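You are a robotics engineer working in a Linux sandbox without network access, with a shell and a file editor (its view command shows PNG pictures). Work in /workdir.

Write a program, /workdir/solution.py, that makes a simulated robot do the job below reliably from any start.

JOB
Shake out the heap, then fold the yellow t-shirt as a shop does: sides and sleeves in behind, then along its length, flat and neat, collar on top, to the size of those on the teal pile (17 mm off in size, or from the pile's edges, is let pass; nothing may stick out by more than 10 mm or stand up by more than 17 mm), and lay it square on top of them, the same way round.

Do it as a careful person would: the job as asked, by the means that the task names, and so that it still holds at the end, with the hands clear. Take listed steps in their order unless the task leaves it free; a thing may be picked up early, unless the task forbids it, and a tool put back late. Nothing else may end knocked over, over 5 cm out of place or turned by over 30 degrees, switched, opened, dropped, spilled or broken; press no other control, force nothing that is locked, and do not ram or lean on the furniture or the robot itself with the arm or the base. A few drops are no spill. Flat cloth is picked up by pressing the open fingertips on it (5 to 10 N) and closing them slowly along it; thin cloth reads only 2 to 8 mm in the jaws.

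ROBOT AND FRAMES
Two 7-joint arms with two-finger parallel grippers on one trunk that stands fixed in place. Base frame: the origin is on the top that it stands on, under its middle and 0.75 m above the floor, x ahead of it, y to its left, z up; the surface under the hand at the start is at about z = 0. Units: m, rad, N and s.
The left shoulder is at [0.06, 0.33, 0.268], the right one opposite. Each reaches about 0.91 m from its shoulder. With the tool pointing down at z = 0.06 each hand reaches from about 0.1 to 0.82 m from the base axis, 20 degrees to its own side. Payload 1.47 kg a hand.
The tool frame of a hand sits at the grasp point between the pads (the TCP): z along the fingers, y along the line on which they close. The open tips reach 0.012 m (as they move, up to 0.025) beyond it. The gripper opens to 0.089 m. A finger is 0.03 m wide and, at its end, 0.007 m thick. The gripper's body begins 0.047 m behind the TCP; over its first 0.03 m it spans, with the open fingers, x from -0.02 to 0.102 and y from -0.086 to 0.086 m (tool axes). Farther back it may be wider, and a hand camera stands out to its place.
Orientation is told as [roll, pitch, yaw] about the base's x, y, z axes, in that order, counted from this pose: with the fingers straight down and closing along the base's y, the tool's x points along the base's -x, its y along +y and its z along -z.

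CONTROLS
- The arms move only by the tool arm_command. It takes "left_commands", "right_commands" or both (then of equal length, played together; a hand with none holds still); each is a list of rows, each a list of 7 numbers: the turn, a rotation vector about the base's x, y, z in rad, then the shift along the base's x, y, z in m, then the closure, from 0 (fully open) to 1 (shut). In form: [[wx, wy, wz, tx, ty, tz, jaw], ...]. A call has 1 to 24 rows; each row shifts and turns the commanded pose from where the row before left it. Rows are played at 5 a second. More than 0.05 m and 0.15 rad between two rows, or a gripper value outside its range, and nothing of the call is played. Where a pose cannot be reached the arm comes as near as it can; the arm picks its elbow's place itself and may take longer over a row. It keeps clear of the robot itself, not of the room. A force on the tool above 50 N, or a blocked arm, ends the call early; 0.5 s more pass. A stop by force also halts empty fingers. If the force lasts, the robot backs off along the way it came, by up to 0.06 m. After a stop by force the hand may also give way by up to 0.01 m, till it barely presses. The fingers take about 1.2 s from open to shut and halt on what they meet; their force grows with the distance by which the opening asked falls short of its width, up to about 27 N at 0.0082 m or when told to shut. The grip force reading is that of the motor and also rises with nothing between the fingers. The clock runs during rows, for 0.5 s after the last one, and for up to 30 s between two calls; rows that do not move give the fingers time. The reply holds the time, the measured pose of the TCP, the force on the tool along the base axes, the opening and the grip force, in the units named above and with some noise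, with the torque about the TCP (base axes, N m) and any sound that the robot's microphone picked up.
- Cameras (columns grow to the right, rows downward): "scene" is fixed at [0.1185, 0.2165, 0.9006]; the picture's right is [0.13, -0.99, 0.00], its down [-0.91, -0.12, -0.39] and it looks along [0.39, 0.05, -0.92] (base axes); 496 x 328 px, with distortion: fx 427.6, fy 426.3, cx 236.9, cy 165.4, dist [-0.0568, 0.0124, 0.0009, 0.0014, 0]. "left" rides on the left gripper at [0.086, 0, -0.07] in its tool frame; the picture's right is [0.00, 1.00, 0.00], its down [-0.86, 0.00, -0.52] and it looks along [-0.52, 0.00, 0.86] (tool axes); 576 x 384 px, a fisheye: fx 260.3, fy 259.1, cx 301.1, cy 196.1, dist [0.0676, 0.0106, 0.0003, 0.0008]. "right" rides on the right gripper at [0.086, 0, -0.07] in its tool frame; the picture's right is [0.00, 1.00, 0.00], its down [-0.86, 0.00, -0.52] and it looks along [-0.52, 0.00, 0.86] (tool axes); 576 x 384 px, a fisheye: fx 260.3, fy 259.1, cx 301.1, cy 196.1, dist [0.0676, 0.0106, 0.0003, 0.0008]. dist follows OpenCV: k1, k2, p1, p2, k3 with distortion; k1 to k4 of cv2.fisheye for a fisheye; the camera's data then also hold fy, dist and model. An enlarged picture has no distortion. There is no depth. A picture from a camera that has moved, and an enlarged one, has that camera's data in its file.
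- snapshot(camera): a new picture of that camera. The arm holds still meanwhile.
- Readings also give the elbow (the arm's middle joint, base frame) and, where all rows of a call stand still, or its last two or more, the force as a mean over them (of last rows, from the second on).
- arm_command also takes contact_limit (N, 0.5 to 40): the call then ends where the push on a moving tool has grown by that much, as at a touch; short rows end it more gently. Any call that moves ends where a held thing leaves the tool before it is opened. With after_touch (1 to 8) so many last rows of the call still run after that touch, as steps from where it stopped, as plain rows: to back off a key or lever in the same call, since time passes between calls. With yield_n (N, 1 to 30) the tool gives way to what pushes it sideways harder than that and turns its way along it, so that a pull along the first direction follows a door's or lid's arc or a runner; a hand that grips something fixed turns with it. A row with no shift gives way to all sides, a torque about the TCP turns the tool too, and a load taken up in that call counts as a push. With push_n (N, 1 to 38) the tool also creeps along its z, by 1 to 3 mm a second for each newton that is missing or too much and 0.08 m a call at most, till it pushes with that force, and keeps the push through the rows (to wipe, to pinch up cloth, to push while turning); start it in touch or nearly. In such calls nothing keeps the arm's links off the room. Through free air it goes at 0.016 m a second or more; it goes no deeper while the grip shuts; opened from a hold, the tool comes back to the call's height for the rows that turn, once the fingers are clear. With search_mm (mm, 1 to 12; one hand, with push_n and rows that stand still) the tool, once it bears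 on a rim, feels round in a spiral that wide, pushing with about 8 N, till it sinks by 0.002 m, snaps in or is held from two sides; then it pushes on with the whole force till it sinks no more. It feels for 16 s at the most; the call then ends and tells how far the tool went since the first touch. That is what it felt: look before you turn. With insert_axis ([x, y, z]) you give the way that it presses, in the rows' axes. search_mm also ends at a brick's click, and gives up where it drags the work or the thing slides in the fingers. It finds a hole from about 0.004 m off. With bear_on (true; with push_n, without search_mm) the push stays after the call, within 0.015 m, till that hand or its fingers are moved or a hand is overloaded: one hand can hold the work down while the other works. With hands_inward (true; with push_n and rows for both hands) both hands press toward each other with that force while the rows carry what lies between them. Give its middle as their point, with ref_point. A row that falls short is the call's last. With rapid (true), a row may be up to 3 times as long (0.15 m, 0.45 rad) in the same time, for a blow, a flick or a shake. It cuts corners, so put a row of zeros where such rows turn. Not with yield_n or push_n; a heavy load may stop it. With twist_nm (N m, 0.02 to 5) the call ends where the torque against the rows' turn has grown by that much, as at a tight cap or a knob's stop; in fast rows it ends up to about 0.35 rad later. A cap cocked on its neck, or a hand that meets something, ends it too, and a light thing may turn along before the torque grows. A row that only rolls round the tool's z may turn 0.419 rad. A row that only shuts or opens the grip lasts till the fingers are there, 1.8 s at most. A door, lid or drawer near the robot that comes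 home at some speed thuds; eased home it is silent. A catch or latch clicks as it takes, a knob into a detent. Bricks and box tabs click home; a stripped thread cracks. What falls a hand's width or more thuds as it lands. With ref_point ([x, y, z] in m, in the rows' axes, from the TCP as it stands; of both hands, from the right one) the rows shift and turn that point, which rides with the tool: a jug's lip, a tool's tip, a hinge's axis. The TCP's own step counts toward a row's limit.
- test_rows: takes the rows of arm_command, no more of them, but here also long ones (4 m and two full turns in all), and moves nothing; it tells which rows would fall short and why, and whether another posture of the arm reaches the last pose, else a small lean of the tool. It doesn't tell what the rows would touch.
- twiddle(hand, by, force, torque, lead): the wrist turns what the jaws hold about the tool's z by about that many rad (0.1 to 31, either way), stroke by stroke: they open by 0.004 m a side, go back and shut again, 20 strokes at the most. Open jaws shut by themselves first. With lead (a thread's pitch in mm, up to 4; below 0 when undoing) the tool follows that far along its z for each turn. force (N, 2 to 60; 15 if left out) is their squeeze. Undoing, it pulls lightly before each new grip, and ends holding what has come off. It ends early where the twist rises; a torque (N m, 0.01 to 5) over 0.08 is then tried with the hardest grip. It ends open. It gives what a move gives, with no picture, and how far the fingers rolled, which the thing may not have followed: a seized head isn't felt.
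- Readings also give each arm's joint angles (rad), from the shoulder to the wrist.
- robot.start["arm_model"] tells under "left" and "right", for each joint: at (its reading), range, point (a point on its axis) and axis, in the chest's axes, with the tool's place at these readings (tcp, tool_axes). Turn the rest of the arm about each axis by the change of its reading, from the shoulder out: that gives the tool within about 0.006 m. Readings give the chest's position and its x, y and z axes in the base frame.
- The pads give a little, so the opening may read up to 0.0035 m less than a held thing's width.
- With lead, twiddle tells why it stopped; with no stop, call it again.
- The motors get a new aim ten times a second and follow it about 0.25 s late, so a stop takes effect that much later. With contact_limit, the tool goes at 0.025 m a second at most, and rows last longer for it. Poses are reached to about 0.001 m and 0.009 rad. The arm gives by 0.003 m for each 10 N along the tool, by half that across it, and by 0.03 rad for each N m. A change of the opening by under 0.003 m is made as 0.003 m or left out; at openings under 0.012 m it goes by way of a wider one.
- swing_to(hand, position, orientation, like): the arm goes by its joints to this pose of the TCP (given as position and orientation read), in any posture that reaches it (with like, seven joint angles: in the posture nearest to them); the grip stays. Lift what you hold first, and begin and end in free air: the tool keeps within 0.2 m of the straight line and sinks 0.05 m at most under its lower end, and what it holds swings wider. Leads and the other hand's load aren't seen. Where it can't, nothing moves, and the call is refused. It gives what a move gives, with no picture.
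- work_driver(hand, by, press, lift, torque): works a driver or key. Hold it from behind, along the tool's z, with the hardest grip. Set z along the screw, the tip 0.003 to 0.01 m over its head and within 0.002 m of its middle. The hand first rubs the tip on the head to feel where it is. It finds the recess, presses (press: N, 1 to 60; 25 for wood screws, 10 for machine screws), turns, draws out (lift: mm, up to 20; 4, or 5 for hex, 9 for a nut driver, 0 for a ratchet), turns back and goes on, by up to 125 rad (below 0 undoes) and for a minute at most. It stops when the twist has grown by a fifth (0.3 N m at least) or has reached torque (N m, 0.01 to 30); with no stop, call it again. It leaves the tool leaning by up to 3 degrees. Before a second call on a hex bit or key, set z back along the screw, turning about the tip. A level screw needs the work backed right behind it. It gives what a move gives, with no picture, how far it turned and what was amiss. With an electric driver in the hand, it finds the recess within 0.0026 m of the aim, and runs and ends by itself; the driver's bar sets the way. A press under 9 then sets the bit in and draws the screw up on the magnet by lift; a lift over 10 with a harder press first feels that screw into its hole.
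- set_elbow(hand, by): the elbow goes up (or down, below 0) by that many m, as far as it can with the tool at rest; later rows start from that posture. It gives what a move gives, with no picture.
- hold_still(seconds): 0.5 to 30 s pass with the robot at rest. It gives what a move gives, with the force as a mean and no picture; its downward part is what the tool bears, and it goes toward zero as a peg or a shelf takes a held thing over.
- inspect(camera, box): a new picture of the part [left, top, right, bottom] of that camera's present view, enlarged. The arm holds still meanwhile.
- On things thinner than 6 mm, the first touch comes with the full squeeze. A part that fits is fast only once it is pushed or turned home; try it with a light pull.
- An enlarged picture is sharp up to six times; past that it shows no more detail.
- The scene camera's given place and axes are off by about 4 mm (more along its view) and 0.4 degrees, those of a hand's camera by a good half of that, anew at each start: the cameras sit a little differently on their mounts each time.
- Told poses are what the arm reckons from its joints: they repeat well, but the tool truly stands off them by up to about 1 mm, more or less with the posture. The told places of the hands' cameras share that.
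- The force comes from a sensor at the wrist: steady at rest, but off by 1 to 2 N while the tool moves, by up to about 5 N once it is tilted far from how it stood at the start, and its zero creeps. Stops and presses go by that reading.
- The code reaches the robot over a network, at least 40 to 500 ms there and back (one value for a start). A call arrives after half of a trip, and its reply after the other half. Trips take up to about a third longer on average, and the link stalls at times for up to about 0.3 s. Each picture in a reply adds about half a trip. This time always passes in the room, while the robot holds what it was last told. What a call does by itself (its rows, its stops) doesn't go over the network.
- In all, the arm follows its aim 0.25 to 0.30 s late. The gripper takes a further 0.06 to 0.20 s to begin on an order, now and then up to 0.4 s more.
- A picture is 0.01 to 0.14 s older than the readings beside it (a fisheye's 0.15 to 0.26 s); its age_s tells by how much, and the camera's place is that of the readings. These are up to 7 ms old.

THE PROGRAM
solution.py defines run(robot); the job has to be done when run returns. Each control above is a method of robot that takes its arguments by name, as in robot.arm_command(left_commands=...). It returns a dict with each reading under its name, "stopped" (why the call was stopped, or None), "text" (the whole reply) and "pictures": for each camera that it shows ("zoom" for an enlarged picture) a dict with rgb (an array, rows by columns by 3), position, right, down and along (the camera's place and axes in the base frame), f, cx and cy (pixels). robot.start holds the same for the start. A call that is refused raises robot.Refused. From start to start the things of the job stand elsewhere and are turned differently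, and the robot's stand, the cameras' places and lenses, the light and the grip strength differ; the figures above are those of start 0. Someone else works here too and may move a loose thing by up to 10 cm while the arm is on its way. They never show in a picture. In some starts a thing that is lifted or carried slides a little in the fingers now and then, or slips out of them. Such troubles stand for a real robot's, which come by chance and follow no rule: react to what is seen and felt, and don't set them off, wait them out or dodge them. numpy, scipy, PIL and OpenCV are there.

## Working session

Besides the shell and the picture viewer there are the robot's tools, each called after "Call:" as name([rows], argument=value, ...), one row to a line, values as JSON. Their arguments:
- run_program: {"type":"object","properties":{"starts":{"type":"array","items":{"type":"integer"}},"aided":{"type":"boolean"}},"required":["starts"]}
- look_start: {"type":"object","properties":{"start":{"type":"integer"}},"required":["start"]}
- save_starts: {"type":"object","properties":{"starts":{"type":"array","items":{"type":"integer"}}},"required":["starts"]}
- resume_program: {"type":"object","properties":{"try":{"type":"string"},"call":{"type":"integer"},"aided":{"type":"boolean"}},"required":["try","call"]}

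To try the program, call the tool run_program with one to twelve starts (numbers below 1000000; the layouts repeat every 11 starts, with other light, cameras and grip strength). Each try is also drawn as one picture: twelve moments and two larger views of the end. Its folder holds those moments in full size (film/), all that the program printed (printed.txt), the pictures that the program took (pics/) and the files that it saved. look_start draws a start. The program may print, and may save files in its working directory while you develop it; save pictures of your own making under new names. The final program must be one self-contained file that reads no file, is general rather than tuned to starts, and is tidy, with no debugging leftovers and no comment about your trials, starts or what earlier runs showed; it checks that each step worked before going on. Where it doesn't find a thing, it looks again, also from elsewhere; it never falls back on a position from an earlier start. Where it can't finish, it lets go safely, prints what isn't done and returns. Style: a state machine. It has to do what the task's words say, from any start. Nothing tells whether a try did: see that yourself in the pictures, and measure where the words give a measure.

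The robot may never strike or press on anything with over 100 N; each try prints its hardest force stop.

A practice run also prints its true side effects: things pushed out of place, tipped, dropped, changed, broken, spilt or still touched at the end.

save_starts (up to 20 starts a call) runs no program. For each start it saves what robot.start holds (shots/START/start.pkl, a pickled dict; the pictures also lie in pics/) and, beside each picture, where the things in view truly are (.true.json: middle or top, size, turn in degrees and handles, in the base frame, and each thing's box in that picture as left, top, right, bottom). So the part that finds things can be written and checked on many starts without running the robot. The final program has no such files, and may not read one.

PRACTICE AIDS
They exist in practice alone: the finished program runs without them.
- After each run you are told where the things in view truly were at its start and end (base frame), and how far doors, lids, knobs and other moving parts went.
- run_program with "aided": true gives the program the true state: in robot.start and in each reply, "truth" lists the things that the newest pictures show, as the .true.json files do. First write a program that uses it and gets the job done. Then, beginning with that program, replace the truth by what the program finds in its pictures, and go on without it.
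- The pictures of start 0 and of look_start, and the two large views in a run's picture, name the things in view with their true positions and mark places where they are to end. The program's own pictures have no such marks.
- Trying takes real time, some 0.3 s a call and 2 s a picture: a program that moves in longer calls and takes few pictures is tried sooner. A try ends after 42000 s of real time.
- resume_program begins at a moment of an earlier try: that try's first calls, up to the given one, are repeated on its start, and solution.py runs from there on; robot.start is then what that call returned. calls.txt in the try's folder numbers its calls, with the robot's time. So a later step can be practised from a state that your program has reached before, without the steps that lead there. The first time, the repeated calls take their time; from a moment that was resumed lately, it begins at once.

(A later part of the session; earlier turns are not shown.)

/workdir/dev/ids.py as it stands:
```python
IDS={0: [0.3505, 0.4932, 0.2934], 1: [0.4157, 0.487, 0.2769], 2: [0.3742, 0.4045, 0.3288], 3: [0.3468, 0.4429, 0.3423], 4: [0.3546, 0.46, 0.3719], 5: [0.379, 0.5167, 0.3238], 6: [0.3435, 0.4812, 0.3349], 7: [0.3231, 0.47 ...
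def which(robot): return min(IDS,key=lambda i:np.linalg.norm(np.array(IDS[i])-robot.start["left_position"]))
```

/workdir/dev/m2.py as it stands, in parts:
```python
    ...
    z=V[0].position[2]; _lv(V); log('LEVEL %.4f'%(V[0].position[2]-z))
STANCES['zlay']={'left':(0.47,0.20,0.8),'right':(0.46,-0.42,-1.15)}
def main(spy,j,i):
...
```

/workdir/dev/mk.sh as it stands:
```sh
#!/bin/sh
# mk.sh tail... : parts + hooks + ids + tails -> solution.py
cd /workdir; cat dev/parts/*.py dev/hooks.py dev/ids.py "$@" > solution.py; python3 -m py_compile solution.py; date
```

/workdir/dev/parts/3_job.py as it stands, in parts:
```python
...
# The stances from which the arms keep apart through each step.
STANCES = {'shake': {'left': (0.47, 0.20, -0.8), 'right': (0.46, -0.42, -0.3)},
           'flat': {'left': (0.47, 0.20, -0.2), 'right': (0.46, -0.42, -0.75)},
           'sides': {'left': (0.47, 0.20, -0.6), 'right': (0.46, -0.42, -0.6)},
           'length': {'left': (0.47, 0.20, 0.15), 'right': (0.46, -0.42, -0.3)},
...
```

```bash
cd /workdir; cat dev/parts/1_see.py; cat dev/mockrun.py; cat dev/sv.py; cat dev/ws.py
```

```text
# ---------------------------------------------------------------- pictures

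class View:
    """One picture with its camera; for a hand camera also the fingers that block its sight."""

    def __init__(self, reply, camera):
        picture = reply['pictures'][camera]
        self.rgb = np.ascontiguousarray(picture['rgb'], np.uint8)
        self.position = np.array(picture['position'], float)
        u, _, vt = np.linalg.svd(np.array([picture['right'], picture['down'], picture['along']]))
        self.axes = u @ vt
        self.focal = np.array([picture['f'], picture.get('fy', picture['f'])])
        self.centre = np.array([picture['cx'], picture['cy']])
        self.dist = np.array(picture.get('dist', np.zeros(5)), float)
        self.fisheye = picture.get('model') == 'fisheye'
        self.hand = None
        if camera in HANDS:
            self.hand = (np.array(reply[camera + '_position']), tool_axes(reply, camera),
                         reply[camera + '_finger_gap'])

    def project(self, points):
        q = (points - self.position) @ self.axes.T
        if self.fisheye:
            r = norm(q[..., :2]) + 1e-12
            theta = np.arctan2(r, q[..., 2])
            scale = theta * np.polyval([*self.dist[3::-1], 1], theta ** 2) / r
        else:
            depth = np.maximum(q[..., 2], 1e-3)
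            r2 = np.minimum((norm(q[..., :2]) / depth) ** 2, 2.0)
            scale = np.polyval([self.dist[1], self.dist[0], 1], r2) / depth
        return q[..., :2] * scale[..., None] * self.focal + self.centre

    def sees(self, points):
        pixels = self.project(points)
        height, width = self.rgb.shape[:2]
        seen = np.all((pixels > 2) & (pixels < [width - 3, height - 3]), axis=-1)
        if self.hand is None:
            return seen
        tcp, axes, gap = self.hand
        eye, ray = (self.position - tcp) @ axes, (points - self.position) @ axes
        drop = np.maximum(-ray[..., 0], 1e-6)
        depth = eye[2] + ray[..., 2] * (eye[0] - 0.018) / drop
        aside = np.abs(eye[1] + ray[..., 1] * (eye[0] + 0.018) / drop)
        between = (aside < gap / 2 - 0.008) & (depth > -0.02)
        in_lens = norm((pixels - self.centre) / self.focal) < 1.1
        return seen & in_lens & ((depth > (0.02 if gap > 0.08 else 0.031)) | between)


class Grid:
    """Square cells on a level plane; rows run along -x and columns along -y."""
    COARSE = 4

    def __init__(self, x0, x1, y0, y1, cell=0.002):
        self.corner, self.cell = np.array([x1, y1]), cell
        rows, columns = (int(span / cell / self.COARSE) + 1 for span in (x1 - x0, y1 - y0))
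        self.shape = (rows * self.COARSE, columns * self.COARSE)
        knots = np.stack(np.mgrid[:rows, :columns], -1) * self.COARSE + (self.COARSE - 1) / 2
        self.knots = self.to_table(knots)

    @classmethod
    def around(cls, centre, half, cell):
        return cls(centre[0] - half, centre[0] + half, centre[1] - half, centre[1] + half, cell)

    def to_table(self, cells):
        return self.corner - np.asarray(cells) * self.cell

    def points(self, mask):
        return self.to_table(np.argwhere(mask))

    def _spread(self, values):
        return cv2.resize(values.astype(np.float32), self.shape[::-1])

    def _plane(self, z):
        return np.dstack([self.knots, np.full(self.knots.shape[:2], z)])

    def sample(self, view, image, z):
        """The image as it would look painted on the plane at height z."""
        return cv2.remap(image, self._spread(view.project(self._plane(z))), None, cv2.INTER_LINEAR)

    def seen(self, view, z):
        return self._spread(view.sees(self._plane(z))) > 0.99


def yellowness(r, g, b):
    """Positive on the yellow cloth and on its brown print."""
    return np.minimum(((r + g) / 2 - b) / ((r + g + b) / 3 + 8) - 0.34, (r - g) / (r + g + 8) + 0.02)


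def brownness(r, g, b):
    """The hue, from about 0.3 on the yellow cloth to twice that on its print."""
    return (r - g) / np.maximum(r - b, 0.25 * r + 4)


def tealness(r, g, b):
    return (np.minimum(g, b) - r) / ((r + g + b) / 3 + 8) - 0.3


def fuse(views, grid, z, colour):
    """The least colour score of the views that see each cell, and where any of them does."""
    score = np.full(grid.shape, np.inf, np.float32)
    for view in views:
        rgb = cv2.GaussianBlur(view.rgb.astype(np.float32), (0, 0), 0.7)
        here = grid.sample(view, colour(*cv2.split(rgb)), z)
        score = np.where(grid.seen(view, z), np.minimum(score, here), score)
    seen = np.isfinite(score)
    return np.where(seen, score, -1), seen


def disc(radius):
    return cv2.getStructuringElement(cv2.MORPH_ELLIPSE, (2 * radius + 1, 2 * radius + 1))


class Patch:
    """The largest region of a mask, with its holes filled and its outline in table coordinates."""
    STEP = 0.002

    def __init__(self, grid, contour, seen):
        self.grid = grid
        self.mask = cv2.drawContours(np.zeros(grid.shape, np.uint8), [contour], 0, 1, cv2.FILLED)
        self.area = self.mask.sum() * grid.cell ** 2
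        self.centre = grid.points(self.mask).mean(0)
        grown = cv2.dilate(np.pad(self.mask, 2), disc(2)) > 0
        self.whole = bool(np.pad(seen, 2)[grown].all())
        line = grid.to_table(contour[:, 0, ::-1])
        if np.sum(line[:, 0] * np.roll(line[:, 1], -1) - line[:, 1] * np.roll(line[:, 0], -1)) < 0:
            line = line[::-1]
        line = sum(np.roll(line, k, 0) for k in range(-1, 2)) / 3
        tangent = np.roll(line, -2, 0) - np.roll(line, 2, 0)
        line += grid.cell / 2 * tangent[:, ::-1] * [1, -1] / (norm(tangent)[:, None] + 1e-9)
        line = np.vstack([line, line[:1]])
        run = np.r_[0, np.cumsum(norm(np.diff(line, axis=0)))]
        steps = np.arange(0, run[-1], self.STEP)
        self.outline = np.c_[np.interp(steps, run, line[:, 0]), np.interp(steps, run, line[:, 1])]

    @classmethod
    def largest(cls, grid, mask, seen, least_area):
        mask = cv2.morphologyEx(mask.astype(np.uint8), cv2.MORPH_OPEN, disc(1))
        mask = cv2.morphologyEx(mask, cv2.MORPH_CLOSE, disc(1))
        contours = cv2.findContours(mask, cv2.RETR_EXTERNAL, cv2.CHAIN_APPROX_NONE)[0]
        contour = max(contours, key=cv2.contourArea, default=None)
        if contour is None or cv2.contourArea(contour) * grid.cell ** 2 < least_area:
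            return None
        return cls(grid, contour, seen)

    def corners(self, reach=0.024, least_turn=0.6):
        """Indices into the outline of its outward corners, counter-clockwise."""
        k = int(reach / self.STEP)
        before = self.outline - np.roll(self.outline, k, 0)
        after = np.roll(self.outline, -k, 0) - self.outline
        turn = np.arctan2(before[:, 0] * after[:, 1] - before[:, 1] * after[:, 0],
                          np.sum(before * after, 1))
        peak = np.max([np.roll(turn, i) for i in range(-k, k + 1)], 0)
        return np.flatnonzero((turn == peak) & (turn > least_turn))

    def between(self, start, end):
        """The outline from one index counter-clockwise to another."""
        return np.roll(self.outline, -start, 0)[:(end - start) % len(self.outline) + 1]

    def diameter(self):
        """The two points of the outline that lie farthest apart."""
        hull = cv2.convexHull(self.outline.astype(np.float32))[:, 0].astype(float)
        apart = norm(hull[:, None] - hull)
        return hull[list(np.unravel_index(apart.argmax(), apart.shape))]


def find_patch(views, grid, z, colour, least_area=0.004):
    score, seen = fuse(views, grid, z, colour)
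    return Patch.largest(grid, score > 0, seen, least_area)


def find_print(views, shirt, z):
    """The middle of the round print on the chest, or None if it does not show in full."""
    score, seen = fuse(views, shirt.grid, z, brownness)
    inside = shirt.mask > 0
    plain = np.percentile(score[inside], 40)
    spot = Patch.largest(shirt.grid, inside & (score > plain + 0.11), seen, 0.004)
    if spot is None:
        return None
    radii = norm(spot.outline - spot.centre)
    return spot.centre if radii.std() < 0.2 * radii.mean() else None


def heights(views, grid, low, high, step=0.003):
    """The height of the surface in each cell: the plane on which the views' textures agree."""
    def blur(image, metres):
        return cv2.GaussianBlur(image, (0, 0), metres / grid.cell)

    textures = []
    for view in views:
        grey = np.log(view.rgb.astype(np.float32) @ np.float32([0.4, 0.5, 0.1]) + 8)
        fine = cv2.GaussianBlur(grey, (0, 0), 0.7) - cv2.GaussianBlur(grey, (0, 0), 3.0)
        textures.append(fine / np.sqrt(cv2.GaussianBlur(fine ** 2, (0, 0), 4.0) + 1e-6))
    levels = np.arange(low, high, step)
    agreement = []
    for z in levels:
        layers = [grid.sample(v, t, z) * grid.seen(v, z) for v, t in zip(views, textures)]
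        agreement.append(blur(sum(layers) ** 2 - sum(layer ** 2 for layer in layers), 0.007))
    agreement = np.array(agreement)
    best = np.clip(agreement.argmax(0), 1, len(levels) - 2)
    below, at, above = (np.take_along_axis(agreement, best[None] + k, 0)[0] for k in (-1, 0, 1))
    shift = np.clip(0.5 * (above - below) / np.maximum(2 * at - above - below, 1e-6), -1, 1)
    return cv2.medianBlur((levels[best] + step * shift).astype(np.float32), 5)


def level(views):
    """Correct the cameras' given height so that the bare table comes out at zero."""
    x, y, _ = np.mean([view.position for view in views], 0)
    grid = Grid(max(x - 0.22, 0.1), min(x + 0.22, WALL - 0.02), y - 0.22, min(y + 0.22, TABLE[3] - 0.04))
    cloth = np.maximum(fuse(views, grid, 0, yellowness)[0], fuse(views, grid, 0, tealness)[0]) > 0
    bare = cv2.dilate(cloth.astype(np.uint8), disc(15)) == 0
    bare &= sum(grid.seen(view, 0) * 1 for view in views) == len(views)
    if bare.sum() > 1500:
        floor = np.median(heights(views, grid, -0.024, 0.025)[bare])
        for view in views:
            view.position[2] -= floor


# ---------------------------------------------------------------- what the outlines show

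def crossings(local, values, axis=0):
    """Where an outline is lowest and highest in one coordinate at given values of the other."""
    rows = []
    for value in values:
        near = local[np.abs(local[:, axis] - value) < 0.0025, 1 - axis]
        rows.append((near.min(), near.max()) if len(near) else (np.nan, np.nan))
    return np.array(rows)


@dataclass
class Box:
    """A folded shirt: axes in its middle that point to the collar, its size and its outline."""
    axes: Axes
    length: float
    width: float
    fill: float
    outline: np.ndarray

    def edges(self, along):
        """The right and the left edge at these places along the box."""
        return crossings(self.outline, along)


def fit_box(patch, towards):
    """The box along the patch's side edges whose collar end lies about towards a direction."""
    turn = np.radians(cv2.minAreaRect(patch.outline.astype(np.float32))[2])
    axes = Axes(patch.centre, heading(wrap(turn, angle(towards), np.pi / 2)))
    for _ in range(3):
        local = axes.local(patch.outline)
        low, high = local[:, 0].min(), local[:, 0].max()
        along = low + (high - low) * np.linspace(0.12, 0.8, 16)
        slope, offset = np.polyfit(along - (low + high) / 2, crossings(local, along).mean(1), 1)
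        axes = Axes(axes.point((low + high) / 2, offset), heading(angle(axes.up) + slope))
    local = axes.local(patch.outline)
    length, width = np.ptp(local, axis=0)
    return Box(axes, length, width, patch.area / (length * width), local)


def fit_pile(patch):
    """The box of a folded shirt; its collar is at the short side with the sloping shoulders."""
    _, size, turn = cv2.minAreaRect(patch.outline.astype(np.float32))
    lengthwise = heading(np.radians(turn + (0 if size[0] > size[1] else 90)))
    along = (patch.grid.points(patch.mask) - patch.centre) @ lengthwise
    ends = np.sum(along > along.max() - 0.015), np.sum(along < along.min() + 0.015)
    return fit_box(patch, lengthwise if ends[0] < ends[1] else -lengthwise)


def find_hem(shirt, chest):
    """The ends of the straight edge that is the hem, left one first as seen from outside it."""
    best, least = None, np.inf
    corners = shirt.corners()
    for start in corners:
        for end in corners:
            edge = shirt.between(start, end)
            length = norm(edge[-1] - edge[0])
            if not 0.24 < length < 0.36:
                continue
            axes = Axes((edge[0] + edge[-1]) / 2, left_of(unit(edge[-1] - edge[0])))
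            bend = np.abs(axes.local(edge)[:, 0]).max()
            cost = (bend / 0.012) ** 2 + ((length - 0.315) / 0.03) ** 2
            if chest is not None:
                cost += np.sum(((axes.local(chest) - [0.26, 0]) / 0.04) ** 2)
            if cost < min(least, 9):
                best, least = (edge[0], edge[-1]), cost
    return best


@dataclass
class Spread:
    """A shirt that lies open and face up: axes from the middle of its hem, and its outline."""
    axes: Axes
    outline: np.ndarray

    def ends(self, across):
        """The hem and the top edge at these places across the shirt."""
        return crossings(self.outline, across, axis=1)


def fit_spread(shirt, chest):
    """The shirt's axes if its body lies flat from the hem to both shoulders, else None."""
    hem = find_hem(shirt, chest)
    if hem is None or chest is None:
        return None
    middle = (hem[0] + hem[1]) / 2
    axes = Axes(middle, unit(chest - middle))
    spread = Spread(axes, axes.local(shirt.outline))
    width = norm(hem[0] - hem[1])
    sides = crossings(spread.outline, np.linspace(0.03, 0.17, 8)) * [-1, 1]
    tops = spread.ends(np.linspace(-0.1, 0.1, 9))[:, 1]
    flat = width > 0.29 and np.all(np.abs(sides - width / 2) < 0.025) and np.all(tops > 1.2 * width)
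    return spread if flat else None


exec(open('dev/fake.py').read())
for n in map(int,sys.argv[1:]):
    rng=np.random.default_rng(n); m=Mock(n,False); W={}; S=g['Spy'].__init__
    def init(s,r): S(s,r); m.spy=s
    g['Spy'].__init__=init; ac=m.arm_command
    def cmd(**k):
        c=len(m.warn); r=ac(**k)
        for _,w in m.warn[c:]:
            for a,v in w.items(): W[m.spy.tag+' '+a]=min(v,W.get(m.spy.tag+' '+a,9))
        return r
    m.arm_command=cmd; g['run'](m); g['Spy'].__init__=S
    print(n,'%.0f sw %.3f'%(m.t,m.swing),*['%s %.3f;'%(k,v) for k,v in W.items() if v<(0.1 if ' j' in k else -0.01 if 'unreach' in k else 0)][:5],flush=True)
"""sv.py RUN tag [h] [starts]: orthoviews of a stage (h: with height maps)"""
from tp import *
run,tag=sys.argv[1:3]; hm='h' in sys.argv[3:]; only=[a for a in sys.argv[3:] if a.isdigit()]; ims=[]; lab=[]
for d in runs(run):
    n=d.split('start')[1]
    if only and n not in only: continue
    S=sets(d)
    for k,(t,c,V,L) in enumerate(S):
        if t!=tag: continue
        z=0.004; ax=boxof(L); base=0
        if t.startswith('end'): ax=[boxof(s[3]) for s in S[:k] if s[0].startswith('pile') and boxof(s[3])][-1]; z=0.055; g=RGrid(ax,0.165,0.14,0.001); base=0.036
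        elif t=='length': g=RGrid(ax,0.25,0.14,0.0012); z=0.012
        elif t=='place': g=RGrid(ax,0.165,0.14,0.001); z=0.02
        elif t=='shake': g=Grid.around(V[1].position,0.2,0.001)
        else: g=Grid(0.18,0.72,-0.57,0.0,0.0015)
        im=paint(V[1:2] if t in('place','end','end2') else V,g,z); T_=truth(L)
        if T_:
            for p,col in zip(T_[0],[(0,0,255),(0,0,255),(255,0,0),(255,0,0),(0,160,0)]): dots(im,g,p,col,4)
        if t in('place','end','end2','length'):
            for s in(-1,1):
                cv2.line(im,px(g,ax.point(-.3,s*.0945)),px(g,ax.point(.3,s*.0945)),(255,255,255),1)
                if t!='length': cv2.line(im,px(g,ax.point(s*.1145,-.3)),px(g,ax.point(s*.1145,.3)),(255,255,255),1)
        ims.append(im); lab.append(n+(' top %.0f'%(T_[1]*1e3-(42 if base else 0)) if T_ else ''))
        if hm: ims.append(cmap(heights(V,g,base-0.01,base+0.07,0.002),base,base+0.05)); lab.append('')
n=len(ims); cols=min(n,6 if n<=12 else 8); mont(ims,'view/a.png',cols,min(1500//cols,420),lab)
"""ws.py RUN tag..: widths along the boxes"""
import sys,glob,re,numpy as np
for d in sorted(glob.glob(f'runs/{sys.argv[1]}_start*'),key=lambda s:int(s.split('start')[1])):
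    o=d.split('start')[1]
    for l in open(d+'/log.txt'):
        m=re.match(r'BOX (\w+).* len (\d+) wid (\d+) fill (\S+) R (\[.*?\]) L (\[.*?\])',l)
        if m and m[1] in sys.argv[2:]: w=np.array(eval(m[6].replace('nan','0')))-eval(m[5].replace('nan','0')); o+=' | %s %s/%s %s'%(m[1][:3],m[2],m[3],' '.join('%d'%v for v in w[[0,1,3,5,7,9]]))
        if l.startswith('OFF') and 'end' in sys.argv: o+=l[3:-5]
    print(o)
```

```bash
cd /workdir; python3 - <<'E'
import re
p='dev/parts/3_job.py'; s=open(p).read()
s=s.replace("'shake': {'left': (0.47, 0.20, -0.8), 'right': (0.46, -0.42, -0.3)}","'shake': {'left': (0.47, 0.20, -0.9), 'right': (0.46, -0.42, -0.3)}")
s=s.replace("'sides': {'left': (0.47, 0.20, -0.6), 'right': (0.46, -0.42, -0.6)}","'sides': {'left': (0.47, 0.20, 0.1), 'right': (0.46, -0.42, -0.3)}")
open(p,'w').write(s)
p='dev/m2.py'; s=open(p).read()
s=s.replace("(0.47,0.20,0.8),'right':(0.46,-0.42,-1.15)","(0.47,0.20,0.3),'right':(0.46,-0.42,-1.15)")
open(p,'w').write(s)
E
dev/mk.sh dev/m2.py; time python3 dev/mockrun.py 0 1 2 3 4 5 6 7 8 9 10 11 2>&1 | tail -50
```

```text
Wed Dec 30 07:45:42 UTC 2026
0 193 sw 0.065
1 177 sw 0.070 zlay arms cam/axis -0.009;
2 194 sw 0.073
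3 177 sw 0.066 zlay arms cam/axis -0.004;
4 193 sw 0.064
5 177 sw 0.065
6 198 sw 0.066 sides left f2 wall -0.007; sides left f1 wall -0.004;
7 170 sw 0.067 zlay arms cam/axis -0.003;
8 191 sw 0.065
9 179 sw 0.065 zlay arms cam/axis -0.007;
10 196 sw 0.065
11 177 sw 0.066 zlay arms cam/axis -0.009;
real	0m36.616s
user	0m35.975s
sys	0m0.576s
```

Call:
run_program(starts=[0,1,2,3,4,5,6,7,8,9,10,11], aided=true)

```text
start 0: the program ran to its end; ended at 261 s after 159 calls; force stops 0; side effects: none; picture: runs/015_start0/film.png
truly, at the start (base frame, m): yellow t-shirt middle [0.442, 0.291, 0.032], its own corners (two of the hem, then the upper outer ends) [[0.461, 0.368, 0.001], [0.447, 0.297, 0.001], [0.333, 0.273, 0.001], [0.532, 0.321, 0.001]], the middle of its top edge [0.396, 0.218, 0.005], 21% lying open; folded teal t-shirt middle [0.214, 0.06, 0.031], turned -91.0 degrees; folded teal t-shirt middle [0.218, 0.058, 0.01], turned -91.0 degrees
truly, at the end (base frame, m): yellow t-shirt middle [0.217, 0.028, 0.047], its own corners (two of the hem, then the upper outer ends) [[0.322, -0.052, 0.021], [0.274, -0.112, 0.013], [0.153, -0.071, 0.04], [0.185, 0.183, 0.001]], the middle of its top edge [0.3, 0.058, 0.044], 34% lying open; folded teal t-shirt middle [0.214, 0.06, 0.031], turned -91.0 degrees; folded teal t-shirt middle [0.218, 0.058, 0.01], turned -91.0 degrees

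start 1: the program ran to its end; ended at 239 s after 119 calls; force stops 0; side effects: none; picture: runs/015_start1/film.png
truly, at the start (base frame, m): yellow t-shirt middle [0.497, 0.276, 0.032], its own corners (two of the hem, then the upper outer ends) [[0.49, 0.355, 0.001], [0.501, 0.283, 0.001], [0.4, 0.224, 0.001], [0.573, 0.334, 0.001]], the middle of its top edge [0.477, 0.192, 0.005], 21% lying open; folded teal t-shirt middle [0.2, 0.134, 0.031], turned -78.0 degrees; folded teal t-shirt middle [0.206, 0.139, 0.01], turned -78.0 degrees
truly, at the end (base frame, m): yellow t-shirt middle [0.449, -0.147, 0.008], its own corners (two of the hem, then the upper outer ends) [[0.322, -0.323, 0.01], [0.334, -0.316, 0.002], [0.458, -0.064, 0.001], [0.544, -0.072, 0.015]], the middle of its top edge [0.556, 0.013, 0.002], 49% lying open; folded teal t-shirt middle [0.2, 0.134, 0.031], turned -78.0 degrees; green tea towel middle [0.339, -0.809, 0.021], its own corners [[0.424, -0.912, 0.007], [0.305, -0.827, 0.001], [0.237, -0.726, 0.035], [0.452, -0.847, 0.018]], 19% lying open
MISHAP length 119 Mishap('an arm cannot reach its way')

start 2: the program ran to its end; ended at 240 s after 153 calls; force stops 0; side effects: none; picture: runs/015_start2/film.png
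truly, at the start (base frame, m): yellow t-shirt middle [0.495, 0.302, 0.032], its own corners (two of the hem, then the upper outer ends) [[0.503, 0.381, 0.001], [0.499, 0.308, 0.001], [0.389, 0.269, 0.001], [0.579, 0.343, 0.001]], the middle of its top edge [0.459, 0.223, 0.005], 21% lying open; folded teal t-shirt middle [0.206, 0.067, 0.031], turned -76.0 degrees; folded teal t-shirt middle [0.212, 0.071, 0.01], turned -76.0 degrees
truly, at the end (base frame, m): yellow t-shirt middle [0.203, 0.069, 0.055], its own corners (two of the hem, then the upper outer ends) [[0.282, 0.147, 0.057], [0.296, 0.047, 0.049], [0.22, 0.096, 0.057], [0.232, 0.065, 0.067]], the middle of its top edge [0.318, 0.072, 0.043], 28% lying open; folded teal t-shirt middle [0.206, 0.067, 0.031], turned -76.0 degrees; folded teal t-shirt middle [0.212, 0.071, 0.01], turned -76.0 degrees; green tea towel middle [0.339, -0.809, 0.021], its own corners [[0.424, -0.912, 0.007], [0.305, -0.827, 0.001], [0.237, -0.726, 0.035], [0.452, -0.847, 0.018]], 19% lying open

start 3: the program ran to its end; ended at 216 s after 117 calls; force stops 0; side effects: none; picture: runs/015_start3/film.png
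truly, at the start (base frame, m): yellow t-shirt middle [0.467, 0.27, 0.032], its own corners (two of the hem, then the upper outer ends) [[0.433, 0.342, 0.001], [0.468, 0.277, 0.001], [0.393, 0.187, 0.001], [0.518, 0.349, 0.001]], the middle of its top edge [0.477, 0.183, 0.005], 20% lying open; letter tray middle [0.625, 0.29, 0.614], turned -90.0 degrees; folded teal t-shirt middle [0.21, 0.049, 0.031], turned -60.0 degrees; folded teal t-shirt middle [0.214, 0.046, 0.01], turned -60.0 degrees
truly, at the end (base frame, m): yellow t-shirt middle [0.46, -0.14, 0.008], its own corners (two of the hem, then the upper outer ends) [[0.336, -0.295, 0.002], [0.347, -0.315, 0.002], [0.482, -0.075, 0.001], [0.543, -0.054, 0.008]], the middle of its top edge [0.574, 0.019, 0.002], 52% lying open; folded teal t-shirt middle [0.21, 0.049, 0.031], turned -60.0 degrees; folded teal t-shirt middle [0.214, 0.046, 0.01], turned -60.0 degrees; green tea towel middle [0.338, -0.809, 0.021], its own corners [[0.424, -0.912, 0.007], [0.305, -0.827, 0.001], [0.236, -0.726, 0.035], [0.451, -0.847, 0.018]], 19% lying open
MISHAP length 117 Mishap('an arm cannot reach its way')

start 4: the program ran to its end; ended at 278 s after 154 calls; force stops 0; side effects: none; picture: runs/015_start4/film.png
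truly, at the start (base frame, m): yellow t-shirt middle [0.501, 0.291, 0.032], its own corners (two of the hem, then the upper outer ends) [[0.516, 0.369, 0.001], [0.506, 0.296, 0.001], [0.394, 0.267, 0.001], [0.589, 0.325, 0.001]], the middle of its top edge [0.459, 0.215, 0.005], 21% lying open; folded teal t-shirt middle [0.235, 0.075, 0.031], turned -57.0 degrees; folded teal t-shirt middle [0.238, 0.073, 0.01], turned -57.0 degrees
truly, at the end (base frame, m): yellow t-shirt middle [0.215, 0.069, 0.057], its own corners (two of the hem, then the upper outer ends) [[0.285, 0.156, 0.047], [0.229, 0.019, 0.043], [0.239, 0.108, 0.053], [0.261, 0.056, 0.055]], the middle of its top edge [0.336, 0.139, 0.042], 30% lying open; folded teal t-shirt middle [0.235, 0.075, 0.031], turned -57.0 degrees; folded teal t-shirt middle [0.238, 0.073, 0.01], turned -57.0 degrees; green tea towel middle [0.338, -0.809, 0.021], its own corners [[0.424, -0.912, 0.007], [0.305, -0.827, 0.001], [0.236, -0.726, 0.035], [0.451, -0.847, 0.018]], 19% lying open

start 5: the program ran to its end; ended at 192 s after 116 calls; force stops 1, the hardest at 53 N; side effects: child tee is still touched; picture: runs/015_start5/film.png
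truly, at the start (base frame, m): yellow t-shirt middle [0.502, 0.26, 0.032], its own corners (two of the hem, then the upper outer ends) [[0.527, 0.335, 0.001], [0.507, 0.265, 0.001], [0.392, 0.251, 0.001], [0.593, 0.282, 0.001]], the middle of its top edge [0.449, 0.191, 0.005], 20% lying open; folded teal t-shirt middle [0.228, 0.081, 0.031], turned -90.0 degrees; folded teal t-shirt middle [0.233, 0.08, 0.01], turned -90.0 degrees; letter e tile middle [0.575, 0.388, 0.626], turned -90.0 degrees; letter a tile middle [0.575, 0.339, 0.626], turned -90.0 degrees; letter k tile middle [0.625, 0.388, 0.626], turned 90.0 degrees; letter o tile middle [0.625, 0.339, 0.626], turned -90.0 degrees; letter tray middle [0.625, 0.29, 0.614], turned -90.0 degrees
truly, at the end (base frame, m): yellow t-shirt middle [0.464, -0.123, 0.008], its own corners (two of the hem, then the upper outer ends) [[0.369, -0.302, 0.006], [0.324, -0.274, 0.001], [0.5, -0.066, 0.001], [0.554, -0.037, 0.013]], the middle of its top edge [0.566, 0.016, 0.006], 44% lying open; folded teal t-shirt middle [0.228, 0.081, 0.031], turned -90.0 degrees; folded teal t-shirt middle [0.233, 0.08, 0.01], turned -90.0 degrees
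MISHAP zlay 116 Mishap('stopped in row 1 (right hand): the force on the tool passed its limit at

start 6: the program ran to its end; ended at 291 s after 155 calls; force stops 0; side effects: none; picture: runs/015_start6/film.png
truly, at the start (base frame, m): yellow t-shirt middle [0.441, 0.341, 0.032], its own corners (two of the hem, then the upper outer ends) [[0.449, 0.419, 0.001], [0.445, 0.347, 0.001], [0.335, 0.308, 0.001], [0.525, 0.382, 0.001]], the middle of its top edge [0.405, 0.261, 0.005], 21% lying open; folded teal t-shirt middle [0.199, 0.102, 0.031], turned -101.0 degrees; folded teal t-shirt middle [0.203, 0.093, 0.01], turned -101.0 degrees; cookie stamp block middle [0.575, 0.07, 0.632], turned -90.0 degrees; letter tray middle [0.575, 0.34, 0.614], turned -90.0 degrees; letter v tile middle [0.525, 0.242, 0.626], turned -90.0 degrees
truly, at the end (base frame, m): yellow t-shirt middle [0.189, 0.115, 0.06], its own corners (two of the hem, then the upper outer ends) [[0.29, 0.127, 0.048], [0.239, 0.105, 0.057], [0.218, 0.071, 0.059], [0.186, 0.103, 0.06]], the middle of its top edge [0.291, 0.091, 0.043], 28% lying open; folded teal t-shirt middle [0.199, 0.102, 0.031], turned -101.0 degrees; folded teal t-shirt middle [0.203, 0.093, 0.01], turned -101.0 degrees

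start 7: the program ran to its end; ended at 212 s after 137 calls; force stops 0; side effects: none; picture: runs/015_start7/film.png
truly, at the start (base frame, m): yellow t-shirt middle [0.52, 0.322, 0.032], its own corners (two of the hem, then the upper outer ends) [[0.505, 0.4, 0.001], [0.522, 0.329, 0.001], [0.428, 0.261, 0.001], [0.589, 0.387, 0.001]], the middle of its top edge [0.508, 0.236, 0.005], 20% lying open; cookie stamp block middle [0.625, 0.02, 0.632], turned -90.0 degrees; folded teal t-shirt middle [0.214, 0.094, 0.031], turned -76.0 degrees; folded teal t-shirt middle [0.219, 0.098, 0.01], turned -76.0 degrees; letter tray middle [0.625, 0.29, 0.614], turned -90.0 degrees
truly, at the end (base frame, m): yellow t-shirt middle [0.232, 0.102, 0.049], its own corners (two of the hem, then the upper outer ends) [[0.259, 0.204, 0.006], [0.35, 0.037, 0.001], [0.184, -0.034, 0.009], [0.139, 0.212, 0.002]], the middle of its top edge [0.302, 0.111, 0.059], 33% lying open; folded teal t-shirt middle [0.214, 0.094, 0.031], turned -76.0 degrees; folded teal t-shirt middle [0.219, 0.098, 0.01], turned -76.0 degrees; green tea towel middle [0.338, -0.809, 0.021], its own corners [[0.424, -0.912, 0.007], [0.305, -0.827, 0.001], [0.236, -0.726, 0.035], [0.451, -0.847, 0.018]], 19% lying open

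start 8: the program ran to its end; ended at 289 s after 158 calls; force stops 0; side effects: none; picture: runs/015_start8/film.png
truly, at the start (base frame, m): yellow t-shirt middle [0.46, 0.289, 0.032], its own corners (two of the hem, then the upper outer ends) [[0.453, 0.368, 0.001], [0.464, 0.296, 0.001], [0.363, 0.237, 0.001], [0.536, 0.347, 0.001]], the middle of its top edge [0.44, 0.205, 0.005], 21% lying open; folded teal t-shirt middle [0.2, 0.062, 0.031], turned -76.0 degrees; folded teal t-shirt middle [0.206, 0.066, 0.01], turned -76.0 degrees
truly, at the end (base frame, m): yellow t-shirt middle [0.192, 0.065, 0.055], its own corners (two of the hem, then the upper outer ends) [[0.268, 0.131, 0.056], [0.283, 0.028, 0.049], [0.224, 0.073, 0.051], [0.246, 0.052, 0.053]], the middle of its top edge [0.285, 0.091, 0.043], 29% lying open; folded teal t-shirt middle [0.2, 0.062, 0.031], turned -76.0 degrees; folded teal t-shirt middle [0.206, 0.066, 0.01], turned -76.0 degrees; green tea towel middle [0.339, -0.809, 0.021], its own corners [[0.424, -0.912, 0.007], [0.305, -0.827, 0.001], [0.237, -0.726, 0.035], [0.452, -0.847, 0.018]], 19% lying open

start 9: the program ran to its end; ended at 190 s after 123 calls; force stops 1, the hardest at 55 N; side effects: child tee is still touched; picture: runs/015_start9/film.png
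truly, at the start (base frame, m): yellow t-shirt middle [0.498, 0.285, 0.032], its own corners (two of the hem, then the upper outer ends) [[0.499, 0.364, 0.001], [0.502, 0.291, 0.001], [0.396, 0.242, 0.001], [0.578, 0.334, 0.001]], the middle of its top edge [0.47, 0.202, 0.005], 20% lying open; folded teal t-shirt middle [0.229, 0.044, 0.031], turned -79.0 degrees; folded teal t-shirt middle [0.235, 0.049, 0.01], turned -79.0 degrees
truly, at the end (base frame, m): yellow t-shirt middle [0.471, -0.129, 0.008], its own corners (two of the hem, then the upper outer ends) [[0.329, -0.3, 0.002], [0.375, -0.313, 0.002], [0.5, -0.062, 0.001], [0.555, -0.054, 0.009]], the middle of its top edge [0.571, 0.028, 0.002], 51% lying open; folded teal t-shirt middle [0.229, 0.044, 0.031], turned -79.0 degrees; folded teal t-shirt middle [0.235, 0.049, 0.01], turned -79.0 degrees
MISHAP zlay 123 Mishap('stopped in row 1 (right hand): the force on the tool passed its limit at

start 10: the program ran to its end; ended at 245 s after 152 calls; force stops 0; side effects: none; picture: runs/015_start10/film.png
truly, at the start (base frame, m): yellow t-shirt middle [0.51, 0.271, 0.032], its own corners (two of the hem, then the upper outer ends) [[0.51, 0.35, 0.001], [0.514, 0.277, 0.001], [0.409, 0.226, 0.001], [0.59, 0.321, 0.001]], the middle of its top edge [0.483, 0.188, 0.005], 21% lying open; folded teal t-shirt middle [0.258, 0.041, 0.031], turned -121.0 degrees; folded teal t-shirt middle [0.258, 0.042, 0.01], turned -121.0 degrees
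truly, at the end (base frame, m): yellow t-shirt middle [0.264, 0.039, 0.055], its own corners (two of the hem, then the upper outer ends) [[0.354, 0.025, 0.051], [0.306, -0.047, 0.056], [0.31, 0.006, 0.049], [0.283, 0.007, 0.06]], the middle of its top edge [0.36, -0.003, 0.043], 28% lying open; folded teal t-shirt middle [0.258, 0.041, 0.031], turned -121.0 degrees; folded teal t-shirt middle [0.258, 0.042, 0.01], turned -121.0 degrees

start 11: the program ran to its end; ended at 192 s after 115 calls; force stops 1, the hardest at 54 N; side effects: child tee is still touched; picture: runs/015_start11/film.png
truly, at the start (base frame, m): yellow t-shirt middle [0.442, 0.292, 0.032], its own corners (two of the hem, then the upper outer ends) [[0.461, 0.369, 0.001], [0.447, 0.297, 0.001], [0.333, 0.274, 0.001], [0.532, 0.321, 0.001]], the middle of its top edge [0.395, 0.218, 0.005], 21% lying open; letter v tile middle [0.575, 0.192, 0.626], turned -90.0 degrees; folded teal t-shirt middle [0.214, 0.06, 0.031], turned -91.0 degrees; folded teal t-shirt middle [0.218, 0.058, 0.01], turned -91.0 degrees; letter tray middle [0.625, 0.29, 0.614], turned -90.0 degrees
truly, at the end (base frame, m): yellow t-shirt middle [0.469, -0.12, 0.008], its own corners (two of the hem, then the upper outer ends) [[0.354, -0.302, 0.003], [0.35, -0.273, 0.002], [0.5, -0.042, 0.001], [0.562, -0.029, 0.007]], the middle of its top edge [0.559, 0.031, 0.004], 48% lying open; folded teal t-shirt middle [0.214, 0.06, 0.031], turned -91.0 degrees; folded teal t-shirt middle [0.218, 0.058, 0.01], turned -91.0 degrees
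MISHAP zlay 115 Mishap('stopped in row 1 (right hand): the force on the tool passed its limit at
```

```bash
cd /workdir; python3 dev/ws.py 015 strip packet end; for n in 1 3 5 9 11; do echo == $n; grep -v PIC runs/015_start$n/log.txt | tail -7 | cut -c1-330 | grep -v '^ *File\|^ *\^\|raise\|self\.' | tail -4; done
```

```text
0 | str 436/180 169 168 171 174 176 170 | pac 229/204 175 183 187 193 202 192 | end 270/219 73 125 113 174 218 126 [12, -21] -79.0
1
2 | str 434/194 189 181 174 176 178 176 | pac 230/210 169 182 186 194 209 186 | end 227/203 181 191 192 199 203 187 [8, 3] -3.4
3
4 | str 436/186 154 173 176 178 178 169 | pac 231/203 166 182 186 193 201 189 | end 261/198 96 189 193 188 191 169 [0, 3] -5.4
5 | str 442/192 120 130 145 166 178 189
6 | str 434/187 165 170 179 182 182 178 | pac 230/207 180 185 190 197 201 198 | end 228/202 183 200 199 197 193 185 [3, 8] -2.7
7 | str 439/201 154 157 170 180 192 201 | end 208/247 108 245 243 238 224 146 [36, 3] -6.9
8 | str 437/193 177 179 185 188 186 181 | pac 232/219 187 189 195 204 217 203 | end 225/213 188 207 203 208 212 203 [-1, 5] -3.6
9 | str 441/202 157 165 173 182 193 198
10 | str 436/186 185 180 178 180 180 174 | pac 231/212 181 186 192 204 211 193 | end 217/207 189 200 200 203 198 198 [10, 0] -1.2
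11 | str 443/207 129 141 154 178 197 199
== 1
    ~~~~~~~~~^^^^^^^^^^^^^^^^^^^^^^^^^^^^^
<run_path>.Mishap: an arm cannot reach its way

== 3
    ~~~~~~~~~^^^^^^^^^^^^^^^^^^^^^^^^^^^^^
<run_path>.Mishap: an arm cannot reach its way

== 5
   TEXT left joints allow a turn about the tool's z of: [3.84, -3.84] right joints allow a turn about the tool's z of: [2.443, -4.712] stops so far: 1, the hardest at 53 N stopped in row 1 (right hand): the force on the tool passed its limit at 53 N (the readings are from after the stop) (hand on the other arm); the commanded po
ile "solution.py", line 598, in move
<run_path>.Mishap: stopped in row 1 (right hand): the force on the tool passed its limit at 53 N (the readings are from after the stop) (hand on the other arm); the commanded pose is now the measured one

== 9
   TEXT left joints allow a turn about the tool's z of: [3.84, -3.84] right joints allow a turn about the tool's z of: [2.443, -4.712] stops so far: 1, the hardest at 55 N stopped in row 1 (right hand): the force on the tool passed its limit at 55 N (the readings are from after the stop) (hand on the other arm); the commanded po
ile "solution.py", line 598, in move
<run_path>.Mishap: stopped in row 1 (right hand): the force on the tool passed its limit at 55 N (the readings are from after the stop) (hand on the other arm); the commanded pose is now the measured one

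== 11
   TEXT left joints allow a turn about the tool's z of: [3.84, -3.84] right joints allow a turn about the tool's z of: [2.443, -4.712] stops so far: 1, the hardest at 54 N stopped in row 1 (right hand): the force on the tool passed its limit at 54 N (the readings are from after the stop) (hand on the other arm); the commanded po
ile "solution.py", line 598, in move
<run_path>.Mishap: stopped in row 1 (right hand): the force on the tool passed its limit at 54 N (the readings are from after the stop) (hand on the other arm); the commanded pose is now the measured one
```

```bash
cd /workdir; python3 dev/sv.py 015 end h 0 2 4 6 7 8 10 2>&1 | tail -3
```

```text
(no output)
```

View /workdir/view/a.png

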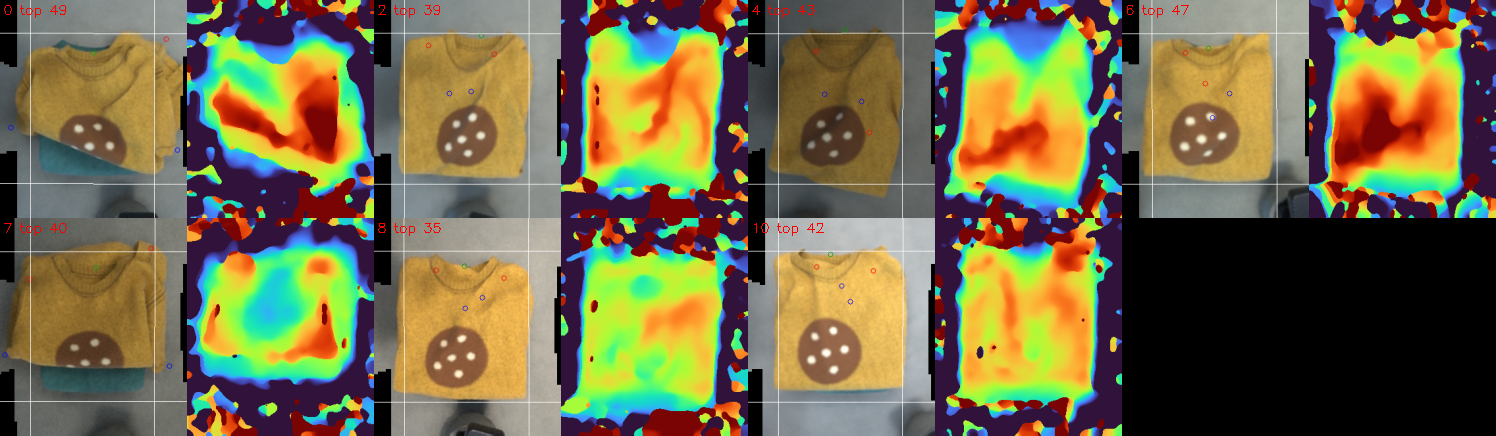

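```bash
cd /workdir; for n in 0 2 4 6 8 10; do echo == $n $(grep variant runs/015_start$n/log.txt | grep -o "'\(over\|arc\|in5\|gap5\|z5\|z4\|lean5\)': [-0-9.]*" | tr '\n' ' '); grep "^grip" runs/015_start$n/log.txt; grep "\] place" runs/015_start$n/log.txt | grep arm_command | tail -5 | sed 's/ q .*//' | awk '{print}' | grep -o "g0\.[0-9]*\|f\[[^]]*\]" | tr '\n' ' '; echo; grep "TRUTH S4" runs/015_start$n/log.txt; done; python3 dev/sv.py 015 place h 2>&1 | tail -3
```

```text
== 0 'over': 0.025 'gap5': 0.06 'in5': 0.014 'arc': 0 'lean5': -0.45 'z5': 0.001 'z4': 0.2
grip [-99, 102] [107, 102] 68
f[-0.6, 0.2, -0.3] g0.0604 f[-0.2, 0.0, 0.3] g0.0596 f[-0.4, -0.4, 8.1] g0.0040 f[0.1, -0.5, 6.5] g0.0032 f[-0.6, -0.4, -1.0] g0.0032 f[-0.2, 0.3, 0.2] g0.0028 f[0.4, -0.7, -0.5] g0.0032 f[-0.6, -0.1, 0.2] g0.0028 f[0.5, -1.0, -0.7] g0.0252 f[-0.7, 0.4, 0.1] g0.0248 
  TRUTH S4 [[0.438, -0.109, 0.014], [0.5, -0.151, 0.017], [0.419, -0.151, 0.008], [0.487, -0.171, 0.023]] neck [0.483, -0.112, 0.005] top 0.038 open 0.29
== 2 'over': 0.045 'gap5': 0.06 'in5': 0.024 'arc': 0 'lean5': -0.2 'z5': 0.001 'z4': 0.215
grip [-99, 103] [108, 95] 68
f[0.0, 0.6, -0.1] g0.0596 f[0.0, -0.2, -0.1] g0.0603 f[-0.2, -1.0, 9.0] g0.0081 f[-0.1, -1.6, 12.2] g0.0085 f[0.4, 0.6, -0.4] g0.0063 f[0.2, -0.4, -0.3] g0.0063 f[-0.2, 0.7, 1.1] g0.0067 f[-0.6, -0.6, 0.9] g0.0063 f[0.6, 0.6, -1.0] g0.0248 f[0.0, -0.5, -0.2] g0.0244 
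  TRUTH S4 [[0.41, -0.097, 0.025], [0.5, -0.169, 0.022], [0.426, -0.157, 0.007], [0.455, -0.169, 0.026]] neck [0.496, -0.114, 0.005] top 0.039 open 0.28
== 4 'over': 0.025 'gap5': 0.075 'in5': 0.02 'arc': 0 'lean5': -0.45 'z5': 0.001 'z4': 0.2
grip [-96, 100] [106, 101] 68
f[-0.1, 0.1, 0.4] g0.0753 f[-0.3, -0.5, 1.3] g0.0745 f[-0.2, -0.5, 9.0] g0.0074 f[-0.4, -1.9, 11.9] g0.0074 f[-0.2, 0.1, -0.1] g0.0066 f[0.0, -1.1, 1.4] g0.0066 f[-0.2, -0.2, 0.2] g0.0062 f[-1.2, 0.3, 0.8] g0.0066 f[-0.2, -0.2, 0.6] g0.0246 f[-1.3, 0.4, 0.8] g0.0250 
  TRUTH S4 [[0.433, -0.105, 0.009], [0.512, -0.179, 0.007], [0.415, -0.163, 0.014], [0.462, -0.205, 0.023]] neck [0.476, -0.115, 0.002] top 0.039 open 0.28
== 6 'over': 0.045 'gap5': 0.06 'in5': 0.014 'arc': 0.018 'lean5': -0.2 'z5': 0.003 'z4': 0.2
grip [-102, 103] [106, 102] 68
f[0.3, 0.0, 0.0] g0.0600 f[-0.4, -0.2, 0.4] g0.0600 f[0.8, 1.6, 8.7] g0.0045 f[-1.5, -2.0, 7.4] g0.0048 f[0.3, -0.3, -0.4] g0.0035 f[-0.1, -0.2, -0.1] g0.0045 f[0.0, -0.2, -0.8] g0.0035 f[-0.5, -0.5, 0.1] g0.0040 f[0.2, -0.4, -0.8] g0.0248 f[-0.1, -0.3, 0.2] g0.0253 
  TRUTH S4 [[0.432, -0.104, 0.011], [0.507, -0.179, 0.017], [0.423, -0.161, 0.005], [0.465, -0.196, 0.025]] neck [0.471, -0.112, 0.003] top 0.04 open 0.29
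== 8 'over': 0.025 'gap5': 0.06 'in5': 0.024 'arc': 0.018 'lean5': -0.45 'z5': 0.003 'z4': 0.215
grip [-107, 109] [105, 105] 68
f[0.0, -0.3, 0.3] g0.0600 f[-0.1, -0.1, -0.2] g0.0604 f[0.1, -1.9, 6.9] g0.0080 f[-1.0, -1.6, 9.7] g0.0076 f[0.1, -0.4, 0.4] g0.0072 f[-0.1, -0.3, -0.9] g0.0060 f[-0.3, -0.2, 0.6] g0.0068 f[-0.2, -0.1, 0.2] g0.0060 f[-0.1, -0.3, 0.3] g0.0248 f[0.0, 0.2, 0.1] g0.0252 
  TRUTH S4 [[0.424, -0.089, 0.014], [0.517, -0.163, 0.013], [0.445, -0.162, 0.005], [0.478, -0.164, 0.015]] neck [0.484, -0.103, 0.002] top 0.041 open 0.3
== 10 'over': 0.045 'gap5': 0.075 'in5': 0.02 'arc': 0.018 'lean5': -0.2 'z5': 0.003 'z4': 0.2
grip [-99, 106] [103, 105] 68
f[-0.2, -0.1, -0.2] g0.0748 f[0.1, 0.4, 0.0] g0.0748 f[-0.5, -0.3, 7.0] g0.0080 f[-0.6, -1.2, 8.3] g0.0057 f[0.2, 0.3, -0.3] g0.0067 f[0.0, 0.4, -0.1] g0.0053 f[-0.2, 0.7, 1.5] g0.0071 f[-0.3, 0.5, 0.3] g0.0048 f[0.2, 0.3, 0.1] g0.0252 f[0.3, 0.3, -0.4] g0.0248 
  TRUTH S4 [[0.438, -0.112, 0.012], [0.523, -0.169, 0.012], [0.456, -0.151, 0.007], [0.477, -0.192, 0.021]] neck [0.475, -0.103, 0.002] top 0.045 open 0.3
```

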